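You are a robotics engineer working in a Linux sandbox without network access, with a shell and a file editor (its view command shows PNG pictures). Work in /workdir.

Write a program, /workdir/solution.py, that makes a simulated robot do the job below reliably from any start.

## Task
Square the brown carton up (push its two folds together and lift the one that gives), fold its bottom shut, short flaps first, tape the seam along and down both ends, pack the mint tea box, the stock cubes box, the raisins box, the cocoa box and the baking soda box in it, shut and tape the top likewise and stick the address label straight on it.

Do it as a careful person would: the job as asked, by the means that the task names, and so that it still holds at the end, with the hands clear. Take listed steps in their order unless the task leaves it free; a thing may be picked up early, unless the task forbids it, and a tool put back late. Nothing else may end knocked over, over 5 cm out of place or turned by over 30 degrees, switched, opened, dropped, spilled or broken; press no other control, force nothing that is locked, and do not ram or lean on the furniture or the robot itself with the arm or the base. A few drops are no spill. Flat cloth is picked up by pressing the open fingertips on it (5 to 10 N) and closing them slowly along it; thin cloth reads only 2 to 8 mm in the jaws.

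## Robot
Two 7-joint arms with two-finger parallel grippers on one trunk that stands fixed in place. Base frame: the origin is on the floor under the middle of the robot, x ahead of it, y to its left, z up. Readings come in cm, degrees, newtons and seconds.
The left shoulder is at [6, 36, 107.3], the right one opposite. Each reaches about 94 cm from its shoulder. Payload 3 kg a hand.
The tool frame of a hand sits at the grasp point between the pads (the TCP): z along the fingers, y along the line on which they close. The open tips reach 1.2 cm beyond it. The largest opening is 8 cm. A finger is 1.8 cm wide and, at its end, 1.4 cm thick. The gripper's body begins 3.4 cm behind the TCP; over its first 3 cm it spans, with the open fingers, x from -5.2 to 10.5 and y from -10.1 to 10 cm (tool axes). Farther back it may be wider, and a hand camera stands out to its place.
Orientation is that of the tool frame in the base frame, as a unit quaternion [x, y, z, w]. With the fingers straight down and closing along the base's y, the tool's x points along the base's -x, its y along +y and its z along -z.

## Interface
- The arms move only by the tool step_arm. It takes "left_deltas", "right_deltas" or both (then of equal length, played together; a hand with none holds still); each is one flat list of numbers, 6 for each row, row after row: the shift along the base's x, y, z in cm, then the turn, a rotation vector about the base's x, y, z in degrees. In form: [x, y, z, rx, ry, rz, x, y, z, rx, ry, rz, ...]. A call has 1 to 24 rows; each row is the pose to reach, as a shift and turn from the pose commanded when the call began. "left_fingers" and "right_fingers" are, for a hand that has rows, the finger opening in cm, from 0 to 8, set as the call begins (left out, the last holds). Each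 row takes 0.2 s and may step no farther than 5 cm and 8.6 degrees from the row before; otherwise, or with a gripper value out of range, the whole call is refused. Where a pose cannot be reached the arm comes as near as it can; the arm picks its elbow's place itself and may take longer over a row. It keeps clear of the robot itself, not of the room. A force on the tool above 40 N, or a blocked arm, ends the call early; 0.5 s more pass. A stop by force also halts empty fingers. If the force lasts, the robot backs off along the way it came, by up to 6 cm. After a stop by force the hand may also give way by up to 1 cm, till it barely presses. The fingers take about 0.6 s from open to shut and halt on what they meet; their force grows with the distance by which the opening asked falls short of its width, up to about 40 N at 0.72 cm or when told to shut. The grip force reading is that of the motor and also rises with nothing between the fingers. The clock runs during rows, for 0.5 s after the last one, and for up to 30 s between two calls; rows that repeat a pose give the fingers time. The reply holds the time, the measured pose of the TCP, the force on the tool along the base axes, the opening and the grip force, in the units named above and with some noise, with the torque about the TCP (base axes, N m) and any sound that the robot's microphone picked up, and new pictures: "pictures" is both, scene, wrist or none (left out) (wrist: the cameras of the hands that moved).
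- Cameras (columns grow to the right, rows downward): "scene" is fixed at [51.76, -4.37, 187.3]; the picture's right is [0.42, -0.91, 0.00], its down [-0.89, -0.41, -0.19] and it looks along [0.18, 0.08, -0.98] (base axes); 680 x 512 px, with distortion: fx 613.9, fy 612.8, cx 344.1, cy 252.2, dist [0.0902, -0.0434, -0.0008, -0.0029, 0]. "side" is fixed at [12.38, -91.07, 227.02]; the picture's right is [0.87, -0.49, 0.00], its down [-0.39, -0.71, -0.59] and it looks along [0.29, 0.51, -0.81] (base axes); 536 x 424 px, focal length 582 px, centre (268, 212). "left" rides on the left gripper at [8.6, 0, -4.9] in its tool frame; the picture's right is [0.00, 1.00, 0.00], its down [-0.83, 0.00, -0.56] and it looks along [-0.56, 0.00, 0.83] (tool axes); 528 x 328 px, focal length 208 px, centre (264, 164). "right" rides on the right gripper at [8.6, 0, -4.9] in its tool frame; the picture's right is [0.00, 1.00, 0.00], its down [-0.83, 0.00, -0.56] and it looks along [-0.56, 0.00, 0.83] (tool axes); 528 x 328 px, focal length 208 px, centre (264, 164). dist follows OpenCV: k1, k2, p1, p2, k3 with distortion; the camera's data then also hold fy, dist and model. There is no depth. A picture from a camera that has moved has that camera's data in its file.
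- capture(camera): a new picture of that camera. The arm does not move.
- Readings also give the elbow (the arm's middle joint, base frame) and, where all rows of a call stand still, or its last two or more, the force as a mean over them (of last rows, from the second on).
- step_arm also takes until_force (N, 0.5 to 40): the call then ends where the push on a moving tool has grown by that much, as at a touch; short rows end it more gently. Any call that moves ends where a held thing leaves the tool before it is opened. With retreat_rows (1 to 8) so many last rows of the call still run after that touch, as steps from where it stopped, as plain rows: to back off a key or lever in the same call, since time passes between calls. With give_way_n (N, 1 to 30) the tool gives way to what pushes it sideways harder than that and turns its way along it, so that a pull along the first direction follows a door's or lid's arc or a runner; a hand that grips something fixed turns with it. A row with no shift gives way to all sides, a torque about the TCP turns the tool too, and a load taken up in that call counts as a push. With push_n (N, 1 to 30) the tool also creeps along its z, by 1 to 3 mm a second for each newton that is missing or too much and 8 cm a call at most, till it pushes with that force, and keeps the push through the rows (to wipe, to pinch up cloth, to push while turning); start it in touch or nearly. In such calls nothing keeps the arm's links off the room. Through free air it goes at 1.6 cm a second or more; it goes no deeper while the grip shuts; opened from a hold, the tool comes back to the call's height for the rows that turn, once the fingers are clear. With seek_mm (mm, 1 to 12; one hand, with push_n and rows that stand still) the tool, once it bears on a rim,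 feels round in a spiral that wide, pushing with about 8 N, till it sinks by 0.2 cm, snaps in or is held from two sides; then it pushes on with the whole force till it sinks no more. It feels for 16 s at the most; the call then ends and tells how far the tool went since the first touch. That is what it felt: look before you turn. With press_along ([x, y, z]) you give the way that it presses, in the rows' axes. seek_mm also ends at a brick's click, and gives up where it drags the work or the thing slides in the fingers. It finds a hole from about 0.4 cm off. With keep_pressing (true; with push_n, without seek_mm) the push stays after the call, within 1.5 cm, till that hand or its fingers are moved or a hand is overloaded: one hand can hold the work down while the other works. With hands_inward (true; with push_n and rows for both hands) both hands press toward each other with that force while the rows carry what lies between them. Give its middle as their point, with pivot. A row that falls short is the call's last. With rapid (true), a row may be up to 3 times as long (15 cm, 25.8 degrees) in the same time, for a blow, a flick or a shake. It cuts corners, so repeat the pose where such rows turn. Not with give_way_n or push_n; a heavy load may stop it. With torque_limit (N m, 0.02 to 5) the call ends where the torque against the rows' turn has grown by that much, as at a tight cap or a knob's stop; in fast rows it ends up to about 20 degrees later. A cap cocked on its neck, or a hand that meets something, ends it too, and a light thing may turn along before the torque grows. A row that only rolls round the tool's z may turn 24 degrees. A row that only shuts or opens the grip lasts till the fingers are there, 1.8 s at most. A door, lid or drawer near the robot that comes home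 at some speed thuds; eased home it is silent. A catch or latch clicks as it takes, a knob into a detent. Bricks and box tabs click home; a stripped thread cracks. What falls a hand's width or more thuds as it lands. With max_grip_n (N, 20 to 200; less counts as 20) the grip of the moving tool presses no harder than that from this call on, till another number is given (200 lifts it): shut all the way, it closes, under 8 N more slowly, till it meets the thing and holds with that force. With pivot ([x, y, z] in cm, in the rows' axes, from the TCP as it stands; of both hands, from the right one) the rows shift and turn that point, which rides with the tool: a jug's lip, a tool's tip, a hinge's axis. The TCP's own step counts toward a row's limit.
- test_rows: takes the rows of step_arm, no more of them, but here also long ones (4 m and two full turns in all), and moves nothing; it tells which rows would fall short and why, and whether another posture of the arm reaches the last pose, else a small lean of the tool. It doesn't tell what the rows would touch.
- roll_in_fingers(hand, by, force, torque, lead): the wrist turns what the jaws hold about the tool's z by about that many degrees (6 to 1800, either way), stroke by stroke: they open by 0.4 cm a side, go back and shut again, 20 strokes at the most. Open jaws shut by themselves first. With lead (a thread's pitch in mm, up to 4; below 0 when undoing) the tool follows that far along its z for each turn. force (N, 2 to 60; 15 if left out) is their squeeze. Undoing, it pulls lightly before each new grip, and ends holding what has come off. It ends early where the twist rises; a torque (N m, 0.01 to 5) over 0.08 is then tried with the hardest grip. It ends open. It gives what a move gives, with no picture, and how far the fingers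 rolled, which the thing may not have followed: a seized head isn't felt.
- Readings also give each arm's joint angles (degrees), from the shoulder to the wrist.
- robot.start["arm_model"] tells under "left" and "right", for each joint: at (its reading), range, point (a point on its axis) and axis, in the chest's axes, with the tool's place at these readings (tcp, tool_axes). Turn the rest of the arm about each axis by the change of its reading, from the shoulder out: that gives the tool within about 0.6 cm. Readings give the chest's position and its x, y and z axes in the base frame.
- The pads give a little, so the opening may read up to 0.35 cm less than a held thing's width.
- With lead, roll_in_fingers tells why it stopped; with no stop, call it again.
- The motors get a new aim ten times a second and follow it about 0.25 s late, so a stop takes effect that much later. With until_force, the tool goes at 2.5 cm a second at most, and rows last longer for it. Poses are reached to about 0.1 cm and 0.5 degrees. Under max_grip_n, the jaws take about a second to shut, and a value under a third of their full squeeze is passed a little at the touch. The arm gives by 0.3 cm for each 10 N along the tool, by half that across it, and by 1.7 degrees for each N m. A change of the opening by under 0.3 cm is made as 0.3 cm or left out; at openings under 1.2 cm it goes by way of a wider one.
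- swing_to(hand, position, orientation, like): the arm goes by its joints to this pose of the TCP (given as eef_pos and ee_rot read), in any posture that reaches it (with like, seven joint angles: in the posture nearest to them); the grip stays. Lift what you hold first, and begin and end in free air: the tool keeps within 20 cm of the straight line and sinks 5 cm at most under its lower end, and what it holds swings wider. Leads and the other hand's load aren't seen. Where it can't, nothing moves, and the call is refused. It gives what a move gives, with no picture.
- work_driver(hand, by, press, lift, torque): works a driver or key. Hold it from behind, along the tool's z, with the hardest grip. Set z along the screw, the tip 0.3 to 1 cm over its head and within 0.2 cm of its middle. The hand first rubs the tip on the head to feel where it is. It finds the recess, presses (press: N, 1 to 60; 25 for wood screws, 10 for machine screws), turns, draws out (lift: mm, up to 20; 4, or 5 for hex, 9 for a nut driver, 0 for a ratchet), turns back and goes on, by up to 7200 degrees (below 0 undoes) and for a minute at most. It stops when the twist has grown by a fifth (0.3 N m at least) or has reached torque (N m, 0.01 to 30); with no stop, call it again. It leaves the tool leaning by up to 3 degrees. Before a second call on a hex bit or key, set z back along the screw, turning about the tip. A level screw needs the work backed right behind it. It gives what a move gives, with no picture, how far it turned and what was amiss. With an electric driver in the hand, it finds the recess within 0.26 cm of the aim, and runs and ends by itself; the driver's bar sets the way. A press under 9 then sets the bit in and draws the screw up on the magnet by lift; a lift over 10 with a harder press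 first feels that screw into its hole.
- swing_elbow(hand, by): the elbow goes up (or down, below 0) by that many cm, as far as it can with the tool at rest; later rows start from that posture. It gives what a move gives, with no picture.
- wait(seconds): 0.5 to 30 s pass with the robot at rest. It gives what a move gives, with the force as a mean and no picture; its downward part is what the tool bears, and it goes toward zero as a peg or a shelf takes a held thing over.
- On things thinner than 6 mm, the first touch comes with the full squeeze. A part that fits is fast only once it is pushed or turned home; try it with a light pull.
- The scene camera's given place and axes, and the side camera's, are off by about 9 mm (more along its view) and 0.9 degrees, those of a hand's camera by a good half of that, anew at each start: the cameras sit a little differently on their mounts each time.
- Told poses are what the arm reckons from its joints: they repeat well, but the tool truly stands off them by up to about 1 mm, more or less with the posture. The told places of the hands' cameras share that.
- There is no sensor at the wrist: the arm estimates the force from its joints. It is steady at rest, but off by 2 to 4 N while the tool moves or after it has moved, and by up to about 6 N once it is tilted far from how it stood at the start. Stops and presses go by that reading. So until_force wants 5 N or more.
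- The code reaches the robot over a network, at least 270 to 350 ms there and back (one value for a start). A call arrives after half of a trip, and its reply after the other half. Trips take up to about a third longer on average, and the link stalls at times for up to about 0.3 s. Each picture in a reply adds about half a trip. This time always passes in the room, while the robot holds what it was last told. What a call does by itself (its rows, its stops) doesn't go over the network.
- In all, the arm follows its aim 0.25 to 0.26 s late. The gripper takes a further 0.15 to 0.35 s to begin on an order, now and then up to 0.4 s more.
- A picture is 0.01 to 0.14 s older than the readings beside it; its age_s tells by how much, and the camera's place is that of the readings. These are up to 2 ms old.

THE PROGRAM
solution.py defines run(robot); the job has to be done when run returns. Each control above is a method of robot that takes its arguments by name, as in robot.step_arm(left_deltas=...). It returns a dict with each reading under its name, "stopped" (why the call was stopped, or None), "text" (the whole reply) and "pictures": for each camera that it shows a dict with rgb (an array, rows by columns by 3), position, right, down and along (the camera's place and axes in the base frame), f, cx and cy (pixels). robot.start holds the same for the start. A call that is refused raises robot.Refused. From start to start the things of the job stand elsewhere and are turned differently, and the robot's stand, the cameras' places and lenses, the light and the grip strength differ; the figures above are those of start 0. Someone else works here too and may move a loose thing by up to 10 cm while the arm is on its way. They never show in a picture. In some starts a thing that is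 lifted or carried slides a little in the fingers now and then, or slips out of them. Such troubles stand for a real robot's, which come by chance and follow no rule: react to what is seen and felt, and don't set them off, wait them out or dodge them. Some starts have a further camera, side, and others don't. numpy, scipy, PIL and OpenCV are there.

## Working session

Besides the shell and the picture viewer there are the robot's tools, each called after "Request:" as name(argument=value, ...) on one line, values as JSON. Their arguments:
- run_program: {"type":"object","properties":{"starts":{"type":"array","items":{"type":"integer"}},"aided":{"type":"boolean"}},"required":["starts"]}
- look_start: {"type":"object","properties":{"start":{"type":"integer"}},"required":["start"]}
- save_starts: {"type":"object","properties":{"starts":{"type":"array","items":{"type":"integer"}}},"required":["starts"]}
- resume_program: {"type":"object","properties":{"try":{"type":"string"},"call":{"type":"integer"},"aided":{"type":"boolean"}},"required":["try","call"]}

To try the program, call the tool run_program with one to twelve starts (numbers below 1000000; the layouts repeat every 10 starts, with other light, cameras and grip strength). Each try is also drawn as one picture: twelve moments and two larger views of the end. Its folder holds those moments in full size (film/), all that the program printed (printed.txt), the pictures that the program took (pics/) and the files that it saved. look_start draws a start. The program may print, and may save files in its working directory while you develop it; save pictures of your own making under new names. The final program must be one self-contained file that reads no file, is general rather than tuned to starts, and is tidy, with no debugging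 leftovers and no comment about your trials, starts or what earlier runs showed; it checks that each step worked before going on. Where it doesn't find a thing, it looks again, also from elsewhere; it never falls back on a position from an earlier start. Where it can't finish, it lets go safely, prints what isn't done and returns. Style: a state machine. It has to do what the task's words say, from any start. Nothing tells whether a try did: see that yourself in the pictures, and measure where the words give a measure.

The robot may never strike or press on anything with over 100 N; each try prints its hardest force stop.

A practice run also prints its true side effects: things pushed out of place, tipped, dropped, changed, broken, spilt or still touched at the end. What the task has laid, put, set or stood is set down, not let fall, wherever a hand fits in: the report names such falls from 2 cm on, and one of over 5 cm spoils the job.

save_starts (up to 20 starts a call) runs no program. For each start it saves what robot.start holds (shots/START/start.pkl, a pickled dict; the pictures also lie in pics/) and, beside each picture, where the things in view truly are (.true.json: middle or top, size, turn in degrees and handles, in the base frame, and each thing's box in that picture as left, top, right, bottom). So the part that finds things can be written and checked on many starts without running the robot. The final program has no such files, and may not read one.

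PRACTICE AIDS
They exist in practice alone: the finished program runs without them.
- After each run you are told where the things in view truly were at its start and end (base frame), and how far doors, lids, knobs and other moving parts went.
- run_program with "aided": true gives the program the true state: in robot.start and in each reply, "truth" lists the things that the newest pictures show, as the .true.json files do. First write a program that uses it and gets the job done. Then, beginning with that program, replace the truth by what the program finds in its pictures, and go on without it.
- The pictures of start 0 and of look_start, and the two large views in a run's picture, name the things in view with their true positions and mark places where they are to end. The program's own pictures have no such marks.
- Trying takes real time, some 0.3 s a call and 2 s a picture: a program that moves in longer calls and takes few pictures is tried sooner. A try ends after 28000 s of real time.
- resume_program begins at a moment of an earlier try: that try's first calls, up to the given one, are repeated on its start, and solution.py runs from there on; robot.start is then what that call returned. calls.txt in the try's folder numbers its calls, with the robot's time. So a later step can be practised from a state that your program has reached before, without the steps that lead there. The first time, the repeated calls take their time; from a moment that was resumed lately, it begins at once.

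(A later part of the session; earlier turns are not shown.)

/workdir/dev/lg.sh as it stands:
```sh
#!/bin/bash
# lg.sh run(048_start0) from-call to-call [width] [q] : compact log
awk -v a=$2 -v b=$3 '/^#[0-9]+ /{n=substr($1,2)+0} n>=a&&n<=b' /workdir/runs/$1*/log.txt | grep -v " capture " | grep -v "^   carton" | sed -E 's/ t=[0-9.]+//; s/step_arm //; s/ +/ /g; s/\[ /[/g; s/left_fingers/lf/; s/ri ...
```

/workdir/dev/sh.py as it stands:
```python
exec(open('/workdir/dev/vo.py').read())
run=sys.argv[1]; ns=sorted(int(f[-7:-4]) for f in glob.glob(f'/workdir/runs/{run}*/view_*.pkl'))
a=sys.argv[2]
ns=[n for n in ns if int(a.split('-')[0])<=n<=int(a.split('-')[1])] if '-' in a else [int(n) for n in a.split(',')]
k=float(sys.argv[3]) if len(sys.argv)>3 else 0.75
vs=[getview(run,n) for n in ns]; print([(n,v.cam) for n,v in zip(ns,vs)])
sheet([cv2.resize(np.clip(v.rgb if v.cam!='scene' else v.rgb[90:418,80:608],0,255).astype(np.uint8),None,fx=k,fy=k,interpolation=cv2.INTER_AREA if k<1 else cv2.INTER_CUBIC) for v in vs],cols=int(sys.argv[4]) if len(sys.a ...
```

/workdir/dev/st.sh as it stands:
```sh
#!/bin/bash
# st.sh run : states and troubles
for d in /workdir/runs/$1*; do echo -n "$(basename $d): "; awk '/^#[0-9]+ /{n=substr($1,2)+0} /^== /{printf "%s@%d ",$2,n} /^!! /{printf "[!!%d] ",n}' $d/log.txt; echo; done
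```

Request:
run_program(starts=[70,71,72,73,74,75,76,77,78,79])

```text
start 70: the program ran to its end; ended at 992 s after 421 calls; force stops 1, the hardest at 40 N; side effects: none; picture: runs/105_start70/film.png
truly, at the start (base frame, cm): brown carton middle [72.5, 9.3, 74.2], turned -103.0 degrees; mint tea box middle [76.3, 29.6, 76.0], turned 160.0 degrees; brown carton inside top [68.2, 10.3, 81.8], turned -103.0 degrees; stock cubes box middle [65.1, 37.7, 75.3], turned 131.0 degrees; raisins box middle [93.8, 38.0, 75.6], turned -46.0 degrees; cocoa box middle [76.9, 38.8, 76.0], turned 24.0 degrees; baking soda box middle [88.9, 29.0, 75.5], turned 17.0 degrees; address label middle [62.3, -39.7, 81.5], turned -101.0 degrees; brown carton back bottom flap middle [60.5, -3.4, 75.1], turned to 0.0 degrees (shut 90.0, open 0.0); brown carton back wall middle [69.1, -5.4, 75.1], turned to 178.0 degrees (shut 90.0, open 0.0); brown carton front bottom flap middle [63.8, 11.2, 74.2], turned to 0.0 degrees (shut 90.0, open 0.0); brown carton left bottom flap middle [65.0, 14.6, 74.8], turned to 0.0 degrees (shut 90.0, open 0.0); brown carton back top flap middle [77.8, -7.3, 75.1], turned to 0.0 degrees (shut 90.0, open 0.0); brown carton left wall middle [73.3, 12.7, 74.8], turned to 2.0 degrees (shut 90.0, open 0.0); brown carton front top flap middle [81.2, 7.3, 74.2], turned to 0.0 degrees (shut 90.0, open 0.0); brown carton left top flap middle [81.6, 10.8, 74.8], turned to 0.0 degrees (shut 90.0, open 0.0)
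truly, at the end (base frame, cm): brown carton middle [68.4, 6.3, 79.2], turned -6.0 degrees; mint tea box middle [68.1, 2.6, 76.3], turned -96.0 degrees; brown carton inside top [67.6, -1.3, 74.8], turned -6.0 degrees; stock cubes box middle [67.4, -5.2, 75.6], turned -96.0 degrees; raisins box middle [67.4, -5.4, 78.5], turned 84.0 degrees; cocoa box middle [68.2, 2.6, 80.3], turned 84.0 degrees; baking soda box middle [67.3, -5.5, 81.6], turned -96.0 degrees; address label middle [68.0, 2.1, 84.5], turned -96.0 degrees; label feeder middle [64.8, -40.1, 77.7], turned -101.0 degrees
truly, parts that move: brown carton back bottom flap turns from 90 (shut) to 0 (open) degrees: 0 at the start, -2.4 to 90.3 on the way, 90 at the end; brown carton back wall turns from 90 (shut) to 0 (open) degrees: 178 at the start, 45 to 178 on the way, 92.6 at the end; brown carton front bottom flap turns from 90 (shut) to 0 (open) degrees: 0 at the start, -1.4 to 90.3 on the way, 90 at the end; brown carton left bottom flap turns from 90 (shut) to 0 (open) degrees: 0 at the start, 0 to 156.7 on the way, 91.5 at the end; brown carton back top flap turns from 90 (shut) to 0 (open) degrees: 0 at the start, -83.6 to 90.3 on the way, 90.2 at the end; brown carton left wall turns from 90 (shut) to 0 (open) degrees: 2 at the start, 2 to 135 on the way, 87.5 at the end; brown carton front top flap turns from 90 (shut) to 0 (open) degrees: 0 at the start, -83.4 to 90.4 on the way, 90.3 at the end; brown carton left top flap turns from 90 (shut) to 0 (open) degrees: 0 at the start, -38.4 to 157.3 on the way, 95.1 at the end
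The carton is packed, taped and labelled.

start 71: the program ran to its end; ended at 964 s after 432 calls; force stops 0; side effects: none; picture: runs/105_start71/film.png
truly, at the start (base frame, cm): mint tea box middle [83.2, 30.3, 76.0], turned 168.0 degrees; brown carton inside top [66.5, 15.5, 81.8], turned -90.0 degrees; stock cubes box middle [59.7, 45.1, 75.3], turned 111.0 degrees; raisins box middle [69.4, 36.4, 75.6], turned 167.0 degrees; cocoa box middle [82.6, 39.1, 76.0], turned 175.0 degrees; baking soda box middle [89.3, 21.3, 75.5], turned -49.0 degrees; address label middle [74.1, -33.5, 81.5], turned -95.0 degrees; green tape gun middle [70.5, -17.2, 76.9], turned -7.0 degrees; brown carton back wall middle [71.0, 0.5, 75.1], turned to 178.0 degrees (shut 90.0, open 0.0); brown carton back bottom flap middle [62.1, 0.5, 75.1], turned to 0.0 degrees (shut 90.0, open 0.0); brown carton back top flap middle [79.9, 0.5, 75.1], turned to 0.0 degrees (shut 90.0, open 0.0); label feeder middle [76.7, -33.7, 77.7], turned -95.0 degrees; brown carton left bottom flap middle [62.5, 19.0, 74.8], turned to 0.0 degrees (shut 90.0, open 0.0); brown carton front bottom flap middle [62.1, 15.5, 74.2], turned to 0.0 degrees (shut 90.0, open 0.0); brown carton front top flap middle [79.9, 15.5, 74.2], turned to 0.0 degrees (shut 90.0, open 0.0); brown carton left wall middle [71.0, 19.0, 74.8], turned to 2.0 degrees (shut 90.0, open 0.0)
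truly, at the end (base frame, cm): brown carton middle [63.2, 11.1, 79.2], turned -5.0 degrees; mint tea box middle [63.3, 7.4, 76.4], turned -95.0 degrees; stock cubes box middle [62.6, -0.2, 75.6], turned -96.0 degrees; raisins box middle [62.6, -0.6, 78.5], turned -95.0 degrees; cocoa box middle [63.4, 7.4, 80.3], turned -95.0 degrees; baking soda box middle [62.6, -0.7, 81.6], turned -95.0 degrees; address label middle [63.8, 6.8, 84.5], turned -96.0 degrees; brown carton left top flap middle [55.5, 4.3, 83.7], turned to 92.5 degrees (shut 90.0, open 0.0); yellow ramekin middle [61.0, -48.0, 75.6], turned -90.0 degrees; brown carton left wall middle [51.7, 4.5, 79.2], turned to 87.5 degrees (shut 90.0, open 0.0); brown carton front top flap middle [62.9, 7.3, 84.3], turned to 90.3 degrees (shut 90.0, open 0.0)
truly, parts that move: brown carton back wall turns from 90 (shut) to 0 (open) degrees: 178 at the start, 45 to 178 on the way, 92.5 at the end; brown carton back bottom flap turns from 90 (shut) to 0 (open) degrees: 0 at the start, -2.2 to 90.4 on the way, 90 at the end; brown carton back top flap turns from 90 (shut) to 0 (open) degrees: 0 at the start, -83.9 to 90.4 on the way, 90.2 at the end; brown carton left bottom flap turns from 90 (shut) to 0 (open) degrees: 0 at the start, 0 to 152.7 on the way, 89.7 at the end; brown carton front bottom flap turns from 90 (shut) to 0 (open) degrees: 0 at the start, -1.4 to 90.4 on the way, 90 at the end; brown carton front top flap turns from 90 (shut) to 0 (open) degrees: 0 at the start, -84.5 to 90.4 on the way, 90.3 at the end; brown carton left wall turns from 90 (shut) to 0 (open) degrees: 2 at the start, 2 to 135 on the way, 87.5 at the end; brown carton right wall turns from 90 (shut) to 0 (open) degrees: 2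 at the start, 2 to 135 on the way, 87.5 at the end
pack: a move ended early: stopped in row 6 (left hand): the held thing left the tool; the commanded pose is now the measured one
The carton is packed, taped and labelled.

start 72: the program ran to its end; ended at 942 s after 419 calls; force stops 6, the hardest at 54 N; side effects: none; picture: runs/105_start72/film.png
truly, at the start (base frame, cm): brown carton middle [67.9, -2.0, 74.2], turned -70.0 degrees; mint tea box middle [75.6, 26.7, 76.0], turned -86.0 degrees; brown carton inside top [63.7, -3.5, 81.8], turned -70.0 degrees; stock cubes box middle [63.5, 16.4, 75.3], turned -5.0 degrees; raisins box middle [65.0, 30.9, 75.6], turned 44.0 degrees; cocoa box middle [92.5, 30.8, 76.0], turned 11.0 degrees; baking soda box middle [88.5, 19.9, 75.5], turned 106.0 degrees; address label middle [65.4, -49.0, 81.5], turned -90.0 degrees; brown carton back bottom flap middle [64.6, -19.1, 75.1], turned to 0.0 degrees (shut 90.0, open 0.0); brown carton right bottom flap middle [66.2, -22.3, 74.4], turned to -0.0 degrees (shut 90.0, open 0.0); brown carton back wall middle [73.0, -16.1, 75.1], turned to 178.0 degrees (shut 90.0, open 0.0); brown carton front bottom flap middle [59.5, -5.0, 74.2], turned to 0.0 degrees (shut 90.0, open 0.0); brown carton left bottom flap middle [58.7, -1.6, 74.8], turned to 0.0 degrees (shut 90.0, open 0.0); brown carton back top flap middle [81.3, -13.0, 75.1], turned to 0.0 degrees (shut 90.0, open 0.0); green tape gun middle [78.1, -33.3, 76.9], turned -2.0 degrees; brown carton left wall middle [66.7, 1.3, 74.8], turned to 2.0 degrees (shut 90.0, open 0.0)
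truly, at the end (base frame, cm): brown carton middle [68.5, 3.0, 79.2], turned -8.0 degrees; mint tea box middle [67.8, -6.1, 76.4], turned -97.0 degrees; brown carton inside top [67.4, -4.6, 74.8], turned -8.0 degrees; stock cubes box middle [73.6, 27.1, 75.3], turned 46.0 degrees; raisins box middle [65.0, 30.9, 75.6], turned 44.0 degrees; cocoa box middle [92.5, 30.8, 76.0], turned 11.0 degrees; baking soda box middle [88.5, 19.9, 75.5], turned 106.0 degrees; address label middle [65.4, -49.0, 81.5], turned -90.0 degrees; brown carton back top flap middle [66.5, -15.1, 86.9], turned to -47.3 degrees (shut 90.0, open 0.0); brown carton left top flap middle [55.4, -2.9, 87.5], turned to -19.2 degrees (shut 90.0, open 0.0)
truly, parts that move: brown carton back bottom flap turns from 90 (shut) to 0 (open) degrees: 0 at the start, -2.4 to 90.4 on the way, 90 at the end; brown carton right bottom flap turns from 90 (shut) to 0 (open) degrees: -0 at the start, -0 to 157.1 on the way, 91.6 at the end; brown carton back wall turns from 90 (shut) to 0 (open) degrees: 178 at the start, 45 to 178 on the way, 92.6 at the end; brown carton front bottom flap turns from 90 (shut) to 0 (open) degrees: 0 at the start, -1.4 to 90.3 on the way, 90 at the end; brown carton left bottom flap turns from 90 (shut) to 0 (open) degrees: 0 at the start, 0 to 151.7 on the way, 89.7 at the end; brown carton back top flap turns from 90 (shut) to 0 (open) degrees: 0 at the start, -84.1 to 1.4 on the way, -47.3 at the end; brown carton left wall turns from 90 (shut) to 0 (open) degrees: 2 at the start, 2 to 135 on the way, 87.4 at the end; brown carton left top flap turns from 90 (shut) to 0 (open) degrees: 0 at the start, -38 to 0 on the way, -19.2 at the end
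start_tape: a move ended early: stopped in row 5 (right hand): the held thing left the tool; the commanded pose is now the measured one
pack: a move ended early: stopped in row 4 (left hand): the held thing left the tool; the commanded pose is now the measured one
pack: a move ended early: stopped in row 5 (left hand): the force on the tool passed its limit at 54 N (the readings are from after the stop); the commanded pose is now the measured one
pack: a move ended early: stopped in row 5 (left hand): the force on the tool passed its limit at 40 N (the readings are from after the stop); the commanded pose is now the measured one
pack: a move ended early: stopped in row 5 (left hand): the force on the tool passed its limit at 51 N (the readings are from after the stop); the commanded pose is now the measured one
pack: a move ended early: stopped in row 5 (left hand): the force on the tool passed its limit at 53 N (the readings are from after the stop); the commanded pose is now the measured one
pack: a move ended early: stopped in row 5 (left hand): the force on the tool passed its limit at 54 N (the readings are from after the stop); the commanded pose is now the measured one
pack: a move ended early: stopped in row 5 (left hand): the force on the tool passed its limit at 51 N (the readings are from after the stop); the commanded pose is now the measured one
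Not done: pack the boxes; fold its top shut; tape its top; stick the label on

start 73: the program ran to its end; ended at 1158 s after 515 calls; force stops 0; side effects: none; picture: runs/105_start73/film.png
truly, at the start (base frame, cm): mint tea box middle [57.7, 35.3, 76.0], turned -165.0 degrees; brown carton inside top [66.5, 20.5, 81.8], turned -90.0 degrees; stock cubes box middle [62.7, 50.3, 75.3], turned -129.0 degrees; raisins box middle [88.7, 26.0, 75.6], turned -89.0 degrees; cocoa box middle [69.6, 39.8, 76.0], turned -124.0 degrees; baking soda box middle [84.0, 48.5, 75.5], turned -159.0 degrees; address label middle [61.5, -28.0, 81.5], turned -90.0 degrees; brown carton back bottom flap middle [62.1, 5.5, 75.1], turned to 0.0 degrees (shut 90.0, open 0.0); label feeder middle [64.1, -28.0, 77.7], turned -90.0 degrees; brown carton right wall middle [71.0, 2.0, 74.4], turned to 2.0 degrees (shut 90.0, open 0.0); brown carton back wall middle [71.0, 5.5, 75.1], turned to 178.0 degrees (shut 90.0, open 0.0); green tape gun middle [72.9, -14.5, 76.9], turned 0.0 degrees; brown carton left bottom flap middle [62.5, 24.0, 74.8], turned to 0.0 degrees (shut 90.0, open 0.0); brown carton front bottom flap middle [62.1, 20.5, 74.2], turned to 0.0 degrees (shut 90.0, open 0.0); brown carton back top flap middle [79.9, 5.5, 75.1], turned to 0.0 degrees (shut 90.0, open 0.0); brown carton left wall middle [71.0, 24.0, 74.8], turned to 2.0 degrees (shut 90.0, open 0.0)
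truly, at the end (base frame, cm): brown carton middle [63.4, 14.5, 79.2], turned -18.0 degrees; mint tea box middle [62.5, 10.9, 76.3], turned -108.0 degrees; brown carton inside top [61.0, 7.2, 74.8], turned -18.0 degrees; stock cubes box middle [59.9, 3.4, 75.6], turned -108.0 degrees; raisins box middle [60.0, 3.2, 78.5], turned 72.0 degrees; cocoa box middle [62.6, 10.8, 80.3], turned -108.0 degrees; baking soda box middle [60.0, 3.1, 81.6], turned 72.0 degrees; address label middle [62.3, 10.3, 84.5], turned -108.0 degrees; brown carton left top flap middle [54.4, 9.5, 83.6], turned to 94.0 degrees (shut 90.0, open 0.0); brown carton left wall middle [50.7, 10.5, 79.2], turned to 87.5 degrees (shut 90.0, open 0.0); label feeder middle [64.1, -28.0, 77.7], turned -90.0 degrees; yellow ramekin middle [61.0, -43.0, 75.6], turned -90.0 degrees; brown carton front top flap middle [62.2, 10.8, 84.3], turned to 90.4 degrees (shut 90.0, open 0.0); drawer peg middle [59.0, -56.9, 78.9], turned -90.0 degrees; brown carton left bottom flap middle [54.4, 9.5, 74.5], turned to 89.7 degrees (shut 90.0, open 0.0); drawer peg middle [59.0, -61.1, 78.9], turned -90.0 degrees
truly, parts that move: brown carton back bottom flap turns from 90 (shut) to 0 (open) degrees: 0 at the start, -2.6 to 90.4 on the way, 90 at the end; brown carton right wall turns from 90 (shut) to 0 (open) degrees: 2 at the start, 2 to 135 on the way, 87.5 at the end; brown carton back wall turns from 90 (shut) to 0 (open) degrees: 178 at the start, 45 to 178 on the way, 92.5 at the end; brown carton left bottom flap turns from 90 (shut) to 0 (open) degrees: 0 at the start, 0 to 153.4 on the way, 89.7 at the end; brown carton front bottom flap turns from 90 (shut) to 0 (open) degrees: 0 at the start, -1.4 to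 90.4 on the way, 90 at the end; brown carton back top flap turns from 90 (shut) to 0 (open) degrees: 0 at the start, -82.9 to 90.4 on the way, 90.3 at the end; brown carton left wall turns from 90 (shut) to 0 (open) degrees: 2 at the start, 2 to 135 on the way, 87.5 at the end; brown carton right bottom flap turns from 90 (shut) to 0 (open) degrees: -0 at the start, -0 to 154.4 on the way, 89.8 at the end
lay_label: a move ended early: out of reach
lay_label: a move ended early: out of reach
lay_label: a move ended early: out of reach
lay_label: a move ended early: out of reach
lay_label: a move ended early: out of reach
lay_label: a move ended early: out of reach
lay_label: a move ended early: out of reach
Not done: stick the label on

start 74: the program ran to its end; ended at 1016 s after 453 calls; force stops 0; side effects: none; picture: runs/105_start74/film.png
truly, at the start (base frame, cm): brown carton middle [65.6, 15.8, 74.2], turned -94.0 degrees; mint tea box middle [86.2, 22.9, 76.0], turned 31.0 degrees; brown carton inside top [61.2, 16.1, 81.8], turned -94.0 degrees; stock cubes box middle [67.4, 44.1, 75.3], turned -78.0 degrees; raisins box middle [84.2, 9.3, 75.6], turned 16.0 degrees; cocoa box middle [78.7, 45.8, 76.0], turned -113.0 degrees; baking soda box middle [91.5, 34.9, 75.5], turned -95.0 degrees; address label middle [61.5, -33.0, 81.5], turned -90.0 degrees; brown carton back bottom flap middle [55.6, 1.5, 75.1], turned to 0.0 degrees (shut 90.0, open 0.0); brown carton right bottom flap middle [55.8, -2.0, 74.4], turned to -0.0 degrees (shut 90.0, open 0.0); brown carton back wall middle [64.5, 0.8, 75.1], turned to 178.0 degrees (shut 90.0, open 0.0); brown carton right wall middle [64.2, -2.7, 74.4], turned to 2.0 degrees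 (shut 90.0, open 0.0); brown carton back top flap middle [73.4, 0.2, 75.1], turned to 0.0 degrees (shut 90.0, open 0.0); brown carton right top flap middle [72.7, -3.3, 74.4], turned to -0.0 degrees (shut 90.0, open 0.0); brown carton left bottom flap middle [57.4, 19.9, 74.8], turned to 0.0 degrees (shut 90.0, open 0.0); brown carton front bottom flap middle [56.8, 16.5, 74.2], turned to 0.0 degrees (shut 90.0, open 0.0)
truly, at the end (base frame, cm): brown carton middle [64.7, 8.3, 79.2], turned -12.0 degrees; mint tea box middle [64.3, 4.5, 76.3], turned 78.0 degrees; brown carton inside top [63.1, 0.8, 74.8], turned -12.0 degrees; stock cubes box middle [62.7, -3.0, 75.6], turned 77.0 degrees; raisins box middle [62.8, -3.3, 78.5], turned -102.0 degrees; baking soda box middle [62.8, -3.4, 81.6], turned 78.0 degrees; address label middle [64.0, 4.1, 84.5], turned -101.0 degrees; label feeder middle [64.1, -33.0, 77.7], turned -90.0 degrees; yellow ramekin middle [61.0, -48.0, 75.6], turned -90.0 degrees; brown carton left top flap middle [56.2, 2.4, 83.6], turned to 94.2 degrees (shut 90.0, open 0.0); brown carton left wall middle [52.4, 3.1, 79.2], turned to 87.4 degrees (shut 90.0, open 0.0)
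truly, parts that move: brown carton back bottom flap turns from 90 (shut) to 0 (open) degrees: 0 at the start, -2.6 to 90.4 on the way, 90 at the end; brown carton right bottom flap turns from 90 (shut) to 0 (open) degrees: -0 at the start, -0 to 155.3 on the way, 90.5 at the end; brown carton back wall turns from 90 (shut) to 0 (open) degrees: 178 at the start, 45 to 178 on the way, 92.6 at the end; brown carton right wall turns from 90 (shut) to 0 (open) degrees: 2 at the start, 2 to 135 on the way, 87.4 at the end; brown carton back top flap turns from 90 (shut) to 0 (open) degrees: 0 at the start, -84.7 to 90.4 on the way, 90.3 at the end; brown carton right top flap turns from 90 (shut) to 0 (open) degrees: -0 at the start, -39.6 to 152.6 on the way, 92.1 at the end; brown carton left bottom flap turns from 90 (shut) to 0 (open) degrees: 0 at the start, 0 to 152 on the way, 89.7 at the end; brown carton front bottom flap turns from 90 (shut) to 0 (open) degrees: 0 at the start, -1.4 to 90.4 on the way, 90 at the end
The carton is packed, taped and labelled.

start 75: the program ran to its end; ended at 938 s after 425 calls; force stops 0; side effects: none; picture: runs/105_start75/film.png
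truly, at the start (base frame, cm): brown carton middle [71.0, 10.5, 74.2], turned -90.0 degrees; mint tea box middle [62.8, 29.2, 76.0], turned 9.0 degrees; brown carton inside top [66.5, 10.5, 81.8], turned -90.0 degrees; stock cubes box middle [54.2, 34.7, 75.3], turned 86.0 degrees; raisins box middle [75.8, 28.9, 75.6], turned 68.0 degrees; cocoa box middle [81.0, 42.4, 76.0], turned 73.0 degrees; baking soda box middle [87.4, 31.5, 75.5], turned -64.0 degrees; address label middle [61.5, -38.0, 81.5], turned -90.0 degrees; brown carton back bottom flap middle [62.1, -4.5, 75.1], turned to 0.0 degrees (shut 90.0, open 0.0); brown carton back wall middle [71.0, -4.5, 75.1], turned to 178.0 degrees (shut 90.0, open 0.0); green tape gun middle [72.9, -24.5, 76.9], turned 0.0 degrees; brown carton front bottom flap middle [62.1, 10.5, 74.2], turned to 0.0 degrees (shut 90.0, open 0.0); brown carton back top flap middle [79.9, -4.5, 75.1], turned to 0.0 degrees (shut 90.0, open 0.0); brown carton left bottom flap middle [62.5, 14.0, 74.8], turned to 0.0 degrees (shut 90.0, open 0.0); label feeder middle [64.1, -38.0, 77.7], turned -90.0 degrees; brown carton left wall middle [71.0, 14.0, 74.8], turned to 2.0 degrees (shut 90.0, open 0.0)
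truly, at the end (base frame, cm): brown carton middle [66.4, 5.6, 79.2], turned -10.0 degrees; mint tea box middle [66.1, 1.9, 76.3], turned -100.0 degrees; brown carton inside top [65.1, -2.0, 74.8], turned -10.0 degrees; stock cubes box middle [64.8, -5.9, 75.6], turned -100.0 degrees; raisins box middle [64.7, -6.1, 78.5], turned 80.0 degrees; cocoa box middle [66.1, 1.8, 80.3], turned 80.0 degrees; baking soda box middle [64.7, -6.2, 81.6], turned -100.0 degrees; address label middle [65.8, 1.3, 84.5], turned -100.0 degrees; label feeder middle [64.0, -38.0, 77.7], turned -90.0 degrees; yellow ramekin middle [61.0, -53.0, 75.6], turned -90.0 degrees
truly, parts that move: brown carton back bottom flap turns from 90 (shut) to 0 (open) degrees: 0 at the start, -2.4 to 90.4 on the way, 90 at the end; brown carton back wall turns from 90 (shut) to 0 (open) degrees: 178 at the start, 45 to 178 on the way, 92.5 at the end; brown carton front bottom flap turns from 90 (shut) to 0 (open) degrees: 0 at the start, -1.4 to 90.4 on the way, 90 at the end; brown carton back top flap turns from 90 (shut) to 0 (open) degrees: 0 at the start, -84.8 to 90.4 on the way, 90.2 at the end; brown carton left bottom flap turns from 90 (shut) to 0 (open) degrees: 0 at the start, 0 to 152.2 on the way, 89.7 at the end; brown carton left wall turns from 90 (shut) to 0 (open) degrees: 2 at the start, 2 to 135 on the way, 87.5 at the end; brown carton right bottom flap turns from 90 (shut) to 0 (open) degrees: -0 at the start, -0 to 156.6 on the way, 91.3 at the end; brown carton right wall turns from 90 (shut) to 0 (open) degrees: 2 at the start, 2 to 135 on the way, 87.5 at the end
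The carton is packed, taped and labelled.

start 76: the program ran to its end; ended at 955 s after 435 calls; force stops 0; side effects: none; picture: runs/105_start76/film.png
truly, at the start (base frame, cm): brown carton middle [64.7, 11.6, 74.2], turned -82.0 degrees; mint tea box middle [60.7, 31.1, 76.0], turned 122.0 degrees; brown carton inside top [60.3, 11.0, 81.8], turned -82.0 degrees; stock cubes box middle [58.1, 41.6, 75.3], turned -165.0 degrees; raisins box middle [73.4, 32.3, 75.6], turned 95.0 degrees; cocoa box middle [70.2, 41.3, 76.0], turned -153.0 degrees; baking soda box middle [86.9, 29.4, 75.5], turned 37.0 degrees; address label middle [63.2, -39.3, 81.5], turned -84.0 degrees; brown carton back bottom flap middle [58.1, -4.5, 75.1], turned to 0.0 degrees (shut 90.0, open 0.0); brown carton right bottom flap middle [58.9, -7.9, 74.4], turned to -0.0 degrees (shut 90.0, open 0.0); brown carton right wall middle [67.4, -6.7, 74.4], turned to 2.0 degrees (shut 90.0, open 0.0); brown carton back wall middle [66.9, -3.2, 75.1], turned to 178.0 degrees (shut 90.0, open 0.0); green tape gun middle [69.1, -23.8, 76.9], turned -1.0 degrees; brown carton back top flap middle [75.6, -1.9, 75.1], turned to 0.0 degrees (shut 90.0, open 0.0); brown carton front bottom flap middle [55.9, 10.4, 74.2], turned to 0.0 degrees (shut 90.0, open 0.0); brown carton left bottom flap middle [55.8, 13.9, 74.8], turned to 0.0 degrees (shut 90.0, open 0.0)
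truly, at the end (base frame, cm): brown carton middle [66.2, 4.9, 79.2], turned -13.0 degrees; mint tea box middle [65.7, 1.2, 76.3], turned 77.0 degrees; brown carton inside top [64.5, -2.6, 74.8], turned -13.0 degrees; stock cubes box middle [63.8, -6.4, 75.6], turned 76.0 degrees; raisins box middle [63.7, -6.6, 78.5], turned -103.0 degrees; cocoa box middle [65.7, 1.2, 80.3], turned 77.0 degrees; baking soda box middle [63.8, -6.8, 81.6], turned -103.0 degrees; address label middle [65.6, 0.8, 84.5], turned -103.0 degrees; label feeder middle [65.8, -39.1, 77.7], turned -84.0 degrees; yellow ramekin middle [61.0, -53.0, 75.6], turned -90.0 degrees
truly, parts that move: brown carton back bottom flap turns from 90 (shut) to 0 (open) degrees: 0 at the start, -2.3 to 90.4 on the way, 90 at the end; brown carton right bottom flap turns from 90 (shut) to 0 (open) degrees: -0 at the start, -0 to 153.5 on the way, 89.8 at the end; brown carton right wall turns from 90 (shut) to 0 (open) degrees: 2 at the start, 2 to 135 on the way, 87.5 at the end; brown carton back wall turns from 90 (shut) to 0 (open) degrees: 178 at the start, 45 to 178 on the way, 92.5 at the end; brown carton back top flap turns from 90 (shut) to 0 (open) degrees: 0 at the start, -85 to 90.4 on the way, 90.2 at the end; brown carton front bottom flap turns from 90 (shut) to 0 (open) degrees: 0 at the start, -1.4 to 90.4 on the way, 90 at the end; brown carton left bottom flap turns from 90 (shut) to 0 (open) degrees: 0 at the start, 0 to 154.9 on the way, 90.3 at the end; brown carton left wall turns from 90 (shut) to 0 (open) degrees: 2 at the start, 2 to 135 on the way, 87.5 at the end
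The carton is packed, taped and labelled.

start 77: the program ran to its end; ended at 1077 s after 479 calls; force stops 0; side effects: none; picture: runs/105_start77/film.png
truly, at the start (base frame, cm): brown carton middle [68.4, 10.9, 74.2], turned -78.0 degrees; mint tea box middle [63.6, 31.1, 76.0], turned 95.0 degrees; brown carton inside top [64.0, 10.0, 81.8], turned -78.0 degrees; stock cubes box middle [92.8, 29.0, 75.3], turned 89.0 degrees; raisins box middle [77.1, 30.0, 75.6], turned 73.0 degrees; cocoa box middle [74.3, 39.8, 76.0], turned -95.0 degrees; baking soda box middle [92.9, 38.8, 75.5], turned -155.0 degrees; address label middle [66.5, -39.2, 81.5], turned -99.0 degrees; brown carton back bottom flap middle [62.7, -5.6, 75.1], turned to 0.0 degrees (shut 90.0, open 0.0); brown carton back wall middle [71.4, -3.8, 75.1], turned to 178.0 degrees (shut 90.0, open 0.0); green tape gun middle [78.5, -23.2, 76.9], turned -3.0 degrees; brown carton back top flap middle [80.1, -2.0, 75.1], turned to 0.0 degrees (shut 90.0, open 0.0); brown carton left bottom flap middle [59.3, 12.6, 74.8], turned to 0.0 degrees (shut 90.0, open 0.0); brown carton front bottom flap middle [59.7, 9.1, 74.2], turned to 0.0 degrees (shut 90.0, open 0.0); label feeder middle [69.1, -39.6, 77.7], turned -99.0 degrees; brown carton left wall middle [67.7, 14.3, 74.8], turned to 2.0 degrees (shut 90.0, open 0.0)
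truly, at the end (base frame, cm): brown carton middle [68.3, 6.2, 79.2], turned -12.0 degrees; mint tea box middle [67.8, 2.5, 76.3], turned 78.0 degrees; brown carton inside top [66.7, -1.3, 74.8], turned -12.0 degrees; stock cubes box middle [66.4, -5.2, 75.6], turned 78.0 degrees; raisins box middle [66.2, -5.4, 78.5], turned -102.0 degrees; cocoa box middle [67.9, 2.5, 80.3], turned -102.0 degrees; baking soda box middle [66.1, -5.5, 81.6], turned 78.0 degrees; address label middle [67.9, 2.0, 84.5], turned -102.0 degrees; label feeder middle [69.1, -39.6, 77.7], turned -99.0 degrees
truly, parts that move: brown carton back bottom flap turns from 90 (shut) to 0 (open) degrees: 0 at the start, -2.4 to 90.4 on the way, 90 at the end; brown carton back wall turns from 90 (shut) to 0 (open) degrees: 178 at the start, 45 to 178 on the way, 92.4 at the end; brown carton back top flap turns from 90 (shut) to 0 (open) degrees: 0 at the start, -84.6 to 90.4 on the way, 90.2 at the end; brown carton left bottom flap turns from 90 (shut) to 0 (open) degrees: 0 at the start, 0 to 152.9 on the way, 89.7 at the end; brown carton front bottom flap turns from 90 (shut) to 0 (open) degrees: 0 at the start, -1.5 to 90.4 on the way, 90 at the end; brown carton left wall turns from 90 (shut) to 0 (open) degrees: 2 at the start, 2 to 135 on the way, 87.6 at the end; brown carton right bottom flap turns from 90 (shut) to 0 (open) degrees: -0 at the start, -0 to 156.5 on the way, 91.3 at the end; brown carton right wall turns from 90 (shut) to 0 (open) degrees: 2 at the start, 2 to 135 on the way, 87.6 at the end
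pack: a move ended early: out of reach
pack: a move ended early: out of reach
The carton is packed, taped and labelled.

start 78: the program ran to its end; ended at 1133 s after 504 calls; force stops 0; side effects: none; picture: runs/105_start78/film.png
truly, at the start (base frame, cm): brown carton middle [71.0, 10.5, 74.2], turned -90.0 degrees; mint tea box middle [67.2, 27.9, 76.0], turned 135.0 degrees; brown carton inside top [66.6, 10.5, 81.8], turned -90.0 degrees; stock cubes box middle [90.6, 25.7, 75.3], turned 81.0 degrees; raisins box middle [58.2, 30.1, 75.6], turned -82.0 degrees; cocoa box middle [71.9, 39.6, 76.0], turned -143.0 degrees; baking soda box middle [55.1, 16.6, 75.5], turned 72.0 degrees; address label middle [66.9, -38.9, 81.5], turned -106.0 degrees; brown carton right bottom flap middle [62.5, -8.0, 74.4], turned to -0.0 degrees (shut 90.0, open 0.0); brown carton back bottom flap middle [62.1, -4.5, 75.1], turned to 0.0 degrees (shut 90.0, open 0.0); green tape gun middle [77.3, -21.5, 76.9], turned -2.0 degrees; brown carton back wall middle [71.0, -4.5, 75.1], turned to 178.0 degrees (shut 90.0, open 0.0); brown carton left bottom flap middle [62.5, 14.0, 74.8], turned to 0.0 degrees (shut 90.0, open 0.0); brown carton back top flap middle [79.9, -4.5, 75.1], turned to 0.0 degrees (shut 90.0, open 0.0); brown carton front bottom flap middle [62.1, 10.5, 74.2], turned to 0.0 degrees (shut 90.0, open 0.0); label feeder middle [69.4, -39.7, 77.7], turned -106.0 degrees
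truly, at the end (base frame, cm): brown carton middle [64.8, 7.0, 79.2], turned -12.0 degrees; mint tea box middle [64.5, 3.2, 76.3], turned 78.0 degrees; brown carton inside top [63.2, -0.5, 74.8], turned -12.0 degrees; stock cubes box middle [62.8, -4.3, 75.6], turned -101.0 degrees; raisins box middle [62.8, -4.6, 78.5], turned 78.0 degrees; cocoa box middle [64.4, 3.3, 80.3], turned 78.0 degrees; baking soda box middle [62.8, -4.7, 81.6], turned 79.0 degrees; address label middle [65.1, 2.5, 84.5], turned -102.0 degrees; yellow ramekin middle [61.0, -53.0, 75.6], turned -90.0 degrees; label feeder middle [69.4, -39.7, 77.7], turned -106.0 degrees; brown carton left top flap middle [56.3, 1.1, 83.8], turned to 92.5 degrees (shut 90.0, open 0.0)
truly, parts that move: brown carton right bottom flap turns from 90 (shut) to 0 (open) degrees: -0 at the start, -0 to 153.7 on the way, 89.9 at the end; brown carton back bottom flap turns from 90 (shut) to 0 (open) degrees: 0 at the start, -2.4 to 90.4 on the way, 90 at the end; brown carton back wall turns from 90 (shut) to 0 (open) degrees: 178 at the start, 45 to 178 on the way, 92.6 at the end; brown carton left bottom flap turns from 90 (shut) to 0 (open) degrees: 0 at the start, 0 to 154.6 on the way, 90.1 at the end; brown carton back top flap turns from 90 (shut) to 0 (open) degrees: 0 at the start, -84.5 to 90.4 on the way, 90.2 at the end; brown carton front bottom flap turns from 90 (shut) to 0 (open) degrees: 0 at the start, -1.4 to 90.4 on the way, 90 at the end; brown carton left wall turns from 90 (shut) to 0 (open) degrees: 2 at the start, 2 to 135 on the way, 87.4 at the end; brown carton right wall turns from 90 (shut) to 0 (open) degrees: 2 at the start, 2 to 135 on the way, 87.4 at the end
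pack: a move ended early: stopped in row 3 (left hand): the held thing left the tool; the commanded pose is now the measured one
recover: the baking soda has left the fingers
The carton is packed, taped and labelled.

start 79: the program ran to its end; ended at 1042 s after 450 calls; force stops 0; side effects: none; picture: runs/105_start79/film.png
truly, at the start (base frame, cm): brown carton middle [71.0, 5.5, 74.2], turned -90.0 degrees; mint tea box middle [88.3, 26.6, 76.0], turned 0.0 degrees; brown carton inside top [66.5, 5.5, 81.8], turned -90.0 degrees; stock cubes box middle [63.3, 37.8, 75.3], turned -98.0 degrees; raisins box middle [73.5, 26.0, 75.6], turned -38.0 degrees; cocoa box middle [83.9, 36.7, 76.0], turned -64.0 degrees; baking soda box middle [89.7, 19.0, 75.5], turned -88.0 degrees; address label middle [61.5, -43.0, 81.5], turned -90.0 degrees; brown carton back bottom flap middle [62.1, -9.5, 75.1], turned to 0.0 degrees (shut 90.0, open 0.0); brown carton back wall middle [71.0, -9.5, 75.1], turned to 178.0 degrees (shut 90.0, open 0.0); green tape gun middle [72.9, -29.5, 76.9], turned 0.0 degrees; brown carton back top flap middle [79.9, -9.5, 75.1], turned to 0.0 degrees (shut 90.0, open 0.0); brown carton front bottom flap middle [62.1, 5.5, 74.2], turned to 0.0 degrees (shut 90.0, open 0.0); label feeder middle [64.1, -43.0, 77.7], turned -90.0 degrees; brown carton left bottom flap middle [62.5, 9.0, 74.8], turned to 0.0 degrees (shut 90.0, open 0.0); brown carton left wall middle [71.0, 9.0, 74.8], turned to 2.0 degrees (shut 90.0, open 0.0)
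truly, at the end (base frame, cm): brown carton middle [66.2, 5.3, 79.2], turned -10.0 degrees; mint tea box middle [66.0, 1.5, 76.3], turned 80.0 degrees; brown carton inside top [64.9, -2.3, 74.8], turned -10.0 degrees; stock cubes box middle [64.7, -6.1, 75.6], turned 80.0 degrees; raisins box middle [64.6, -6.4, 78.5], turned 80.0 degrees; cocoa box middle [66.1, 1.5, 80.3], turned 80.0 degrees; baking soda box middle [64.6, -6.5, 81.6], turned -100.0 degrees; address label middle [65.8, 1.0, 84.5], turned -100.0 degrees; label feeder middle [64.1, -43.0, 77.7], turned -90.0 degrees
truly, parts that move: brown carton back bottom flap turns from 90 (shut) to 0 (open) degrees: 0 at the start, -2.3 to 90.4 on the way, 90 at the end; brown carton back wall turns from 90 (shut) to 0 (open) degrees: 178 at the start, 45 to 178 on the way, 92.6 at the end; brown carton back top flap turns from 90 (shut) to 0 (open) degrees: 0 at the start, -84.8 to 90.3 on the way, 90.2 at the end; brown carton front bottom flap turns from 90 (shut) to 0 (open) degrees: 0 at the start, -1.4 to 90.3 on the way, 90 at the end; brown carton left bottom flap turns from 90 (shut) to 0 (open) degrees: 0 at the start, 0 to 151.1 on the way, 89.7 at the end; brown carton left wall turns from 90 (shut) to 0 (open) degrees: 2 at the start, 2 to 135 on the way, 87.4 at the end; brown carton right bottom flap turns from 90 (shut) to 0 (open) degrees: -0 at the start, -0 to 157.6 on the way, 91.9 at the end; brown carton right wall turns from 90 (shut) to 0 (open) degrees: 2 at the start, 2 to 135 on the way, 87.4 at the end
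The carton is packed, taped and labelled.
```

```bash
cd /workdir; dev/st.sh 105_start72 | cut -c1-900; dev/st.sh 105_start73 | grep -o "take_label.*"; grep -n "hardest" runs/105_start70/log.txt | head -1 | cut -c1-500;  dev/st.sh 105_start70 | cut -c1-700; dev/st.sh 105_start77 | grep -o "pack.*" | cut -c1-400
```

```text
105_start72: survey@0 make_room@14 make_room@24 slide_flat@24 make_room@34 slide_flat@34 square_up@34 stand_up@51 fold_short_flaps@70 fold_long_flaps@80 take_gun@91 start_tape@107 [!!108] recover@108 find_gun@114 take_gun@120 start_tape@129 tape_seam@144 end_tape@154 return_gun@165 check_tape@176 turn_over@187 check_turn@201 spread_flaps@209 pack@238 pack@253 [!!262] recover@262 find_box@265 pack@271 pack@281 [!!293] recover@293 find_box@299 pack@305 [!!317] recover@317 find_box@323 pack@329 [!!341] recover@341 find_box@347 pack@353 [!!365] recover@365 find_box@371 pack@377 [!!389] recover@389 find_box@395 pack@401 [!!413] 
take_label@452 lay_label@465 [!!475] recover@475 lay_label@481 [!!482] recover@482 lay_label@487 [!!488] recover@488 lay_label@493 [!!494] recover@494 lay_label@500 [!!501] recover@501 lay_label@506 [!!507] recover@507 lay_label@512 [!!513] 
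645:#388 step_arm right_fingers=0.0 t=920.3 |r n=4 p=[ 58.5 -39.   84.3] F=[ 4.3 -2.  10.8] M=[-0.1, -0.38, -0.07] o=0.03 q=[-12, 23, 18, 145, 39, -22, -117] stops so far: 1, the hardest at 40 N ; stopped in row 1 (right hand): the force on the tool passed its limit at 40 N (the readings are from after the stop); the commanded pose is now the measured one
105_start70: survey@0 make_room@14 make_room@24 slide_flat@24 make_room@35 slide_flat@35 square_up@35 stand_up@52 fold_short_flaps@71 fold_long_flaps@81 take_gun@92 start_tape@100 tape_seam@114 end_tape@124 return_gun@135 check_tape@140 turn_over@150 check_turn@164 spread_flaps@172 pack@196 pack@211 pack@227 pack@233 pack@245 pack@263 pack@279 fold_short_flaps@300 fold_long_flaps@310 take_gun@322 start_tape@330 tape_seam@344 end_tape@354 return_gun@365 check_tape@369 take_label@379 lay_label@392 press_label@401 
pack@201 pack@216 [!!220] recover@220 find_box@221 pack@227 [!!231] recover@231 find_box@232 pack@238 pack@244 pack@254 pack@270 pack@287 pack@303 fold_short_flaps@324 fold_long_flaps@334 take_gun@346 start_tape@378 tape_seam@393 end_tape@403 return_gun@414 check_tape@425 take_label@436 lay_label@449 press_label@458 
```

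```bash
cd /workdir; dev/lg.sh 105_start72 238 294 200 | grep -v "fit .*\(0.0 0.0 3.5\|90.0\|35.0\|40.0\)" | cut -c1-200
```

```text
#238 |r p=[36.0 -34.0 106.] F=[-1.0 3.4 -0.7] 
== pack
#239 lf=7.5 |l p=[75.8 23.9 86.2] F=[0.7 -0.5 1.1] 
 fit mint tea 1 views [75.6 26.3 94.1] -> [75.6 26.6 93.2] 1.00
#241 |l p=[75.7 24.2 81.1] F=[0.7 -0.6 0.8] 
#242 until_force=10 |l p=[75.7 24.1 78.1] F=[0.9 0.2 2.4] 
#243 lf=0.0 |l p=[75.7 24.1 78.2] F=[1.0 0.2 1.7] 
#244 |l p=[75.7 24.2 83.1] F=[0.2 0.7 -0.5] 
 fit carton 1 views [67.2 -2.0 -10.0 92.7 -47.6 -18.4 -47.9 -18.6] -> [67.3 -2.0 -10.1 92.6 -47.3 -17.9 -47.8 -19.0] 0.98
#246 |l p=[67.3 -1.6 93.4] F=[0.1 -1.0 0.2] 
 fit carton 1 views [67.3 -2.0 -10.1 92.6 -47.3 -17.9 -47.8 -19.0] -> [67.2 -2.0 -10.1 92.6 -47.3 -17.9 -47.8 -19.0] 1.00
#248 |l p=[67.3 -1.6 79.2] F=[-0.5 0.1 0.1] 
#249 |l p=[67.6 -0.1 79.3] F=[-0.1 -0.5 -0.6] 
#250 |l p=[67.6 -0.2 79.3] F=[-0.2 -0.5 -0.6] 
#251 until_force=6 |l p=[67.6 -0.2 78.5] F=[-0.1 -1.1 1.2] stopped in row 6 TOUCH
#252 lf=7.5 |l p=[67.6 -0.2 78.5] F=[-0.2 -1.0 1.2] 
#253 |l p=[67.3 -1.6 92.4] F=[-0.7 -0.2 0.8] 
== pack
#254 lf=6.8 |l p=[65.6 22.3 88.2] F=[-0.4 1.2 -0.5] 
#255 lf=6.8 |l p=[65.6 22.3 84.7] F=[0.6 0.6 -0.5] 
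 fit stock cubes 1 views [64.0 20.5 45.0] -> [64.0 20.7 44.6] 1.00
#257 |l p=[65.7 22.4 79.7] F=[0.2 1.2 -1.0] 
#258 until_force=10 |l p=[65.6 22.3 76.7] F=[0.4 0.7 -1.2] 
#259 lf=0.0 |l p=[65.6 22.3 76.7] F=[0.3 0.4 -1.1] 
#260 |l p=[65.7 22.4 81.7] F=[0.6 1.0 -2.5] 
 fit carton 1 views [67.3 -2.0 -10.1 92.6 -47.3 -17.9 -47.8 -19.0] -> [67.2 -2.5 -10.2 92.7 -46.8 -17.9 -47.5 -19.0] 0.96
#262 |l p=[65.6 22.4 91.4] F=[0.8 1.4 -1.1] stopped in row 4 (left hand): the held thing left the tool; 
!! a move ended early: stopped in row 4 (left hand): the held thing left the tool; 
== recover
#263 lf=6.8 |l p=[65.6 22.4 91.4] F=[0.4 1.4 -0.8] 
#264 |l p=[36.0 34.0 106.] F=[0.7 0.5 -1.1] |r p=[36.0 -34.0 106.] F=[-0.9 1.8 0.5] 
#265 swing_to hand=left |l p=[36.0 34.0 106.] F=[-0.4 -0.1 -0.1] 
== find_box
#266 |l p=[36.0 34.0 106.] F=[-0.4 -0.1 0.0] |r p=[36.0 -34.1 106.0] F=[-1.1 2.6 0.8] 
 fit stock cubes 1 views [64.0 20.7 44.6 0.0 0.0 0.0] -> [64.0 20.7 44.6 0.0 0.0 0.0] 0.00
 fit stock cubes 1 views [68.0 22.7 56.6 0.0 0.0 0.0] -> [68.1 22.7 55.8 0.5 -1.3 0.0] 0.92
#268 |l p=[61.5 23.0 95.4] F=[-0.5 0.8 -0.7] 
#270 |l p=[65.0 29.2 95.2] F=[-0.4 0.3 -1.2] 
 fit stock cubes 3 views [67.7 21.9 57.7 -0.0 -1.7 3.5] -> [67.9 22.3 57.6 -0.3 -3.5 3.5] 0.20
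 fit stock cubes 3 views [68.2 22.9 57.7 0.0 0.0 0.0] -> [67.9 22.9 57.1 0.4 -0.7 0.1] 0.83
 fit stock cubes 3 views [66.7 18.4 81.7 0.0 0.0 0.0] -> [66.5 17.6 82.7 0.1 0.1 -0.1] 0.11
 fit stock cubes 3 views [68.2 22.9 57.7 0.0 0.0 0.0] -> [67.9 22.9 57.1 0.4 -0.7 0.1] 0.83
 fit stock cubes 3 views [68.2 22.9 57.7 0.0 0.0 0.0] -> [67.9 22.9 57.1 0.4 -0.7 0.1] 0.83
 fit stock cubes 3 views [67.7 18.4 105.7 0.0 0.0 0.0] -> [67.7 19.1 104.9 -0.1 0.3 0.0] 0.10
== pack
#272 lf=8.0 |l p=[67.9 22.9 84.5] F=[0.1 1.0 -1.0] 
 fit stock cubes 1 views [67.9 22.9 57.1] -> [68.0 22.9 56.7] 0.91
#274 |l p=[68.0 23.0 79.6] F=[-0.9 -0.1 0.2] 
#275 until_force=10 |l p=[68.0 22.9 76.6] F=[1.6 -1.0 0.6] 
#276 lf=0.0 |l p=[68.0 22.9 76.6] F=[1.7 -0.9 0.5] 
#277 |l p=[68.0 23.0 81.6] F=[0.4 0.9 -2.0] 
#278 |l p=[74.0 26.5 79.6] F=[1.3 -0.6 -0.7] 
#279 until_force=7 |l p=[74.1 26.5 76.6] F=[0.1 -0.1 -1.6] stopped in row 19 TOUCH
#280 lf=8.0 |l p=[74.0 26.6 76.6] F=[0.2 0.5 -1.0] 
#281 |l p=[74.0 26.6 81.5] F=[-0.9 0.6 -1.8] 
== pack
#282 lf=6.8 |l p=[75.7 28.2 84.8] F=[-0.1 0.6 -1.6] 
 fit stock cubes 1 views [74.0 26.5 45.0] -> [73.9 26.6 46.1] 1.00
#284 |l p=[75.5 28.3 79.7] F=[1.0 1.6 -0.6] 
#285 until_force=10 |l p=[75.5 28.3 76.8] F=[-0.5 1.8 -1.7] 
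#286 lf=0.0 |l p=[75.5 28.4 76.7] F=[-0.6 2.2 -1.7] 
#287 |l p=[75.5 28.3 81.7] F=[0.1 1.3 -3.6] 
 fit carton 1 views [67.2 -2.5 -10.2 92.7 -46.8 -17.9 -47.5 -19.0] -> [67.2 -2.5 -10.2 92.7 -46.7 -18.0 -47.3 -19.0] 0.97
#289 |l p=[67.0 -3.0 92.1] F=[-0.2 1.3 -2.4] 
 fit carton 1 views [67.2 -2.5 -10.2 92.7 -46.7 -18.0 -47.3 -19.0] -> [67.1 -2.5 -10.2 92.7 -46.7 -18.0 -47.3 -19.0] 0.88
#291 |l p=[67.1 -3.0 81.9] F=[-0.5 0.3 -2.2] 
#292 |l p=[66.8 -4.2 81.9] F=[-0.6 0.8 -2.8] 
#293 |l p=[67.2 -4.4 81.0] F=[-2.2 2.3 2.5] stops so far: 1, the hardest at 54 N ; stopped in row 5 (left hand): the force on the tool passed its limit at 54 N (the readings are from after the stop); 
!! a move ended early: stopped in row 5 (left hand): the force on the tool passed its limit at 54 N (the readings are from after the stop); 
== recover
#294 |r p=[36.0 -34.0 106.] F=[-2.3 2.0 0.0] stops so far: 1, the hardest at 54 N
```

```bash
cd /workdir; python3 dev/sh.py 105_start72 238-284 0.55 4
```

```text
[(240, 'left'), (245, 'scene'), (247, 'scene'), (256, 'left'), (261, 'scene'), (267, 'scene'), (269, 'left'), (271, 'left'), (273, 'left'), (283, 'left')]
```

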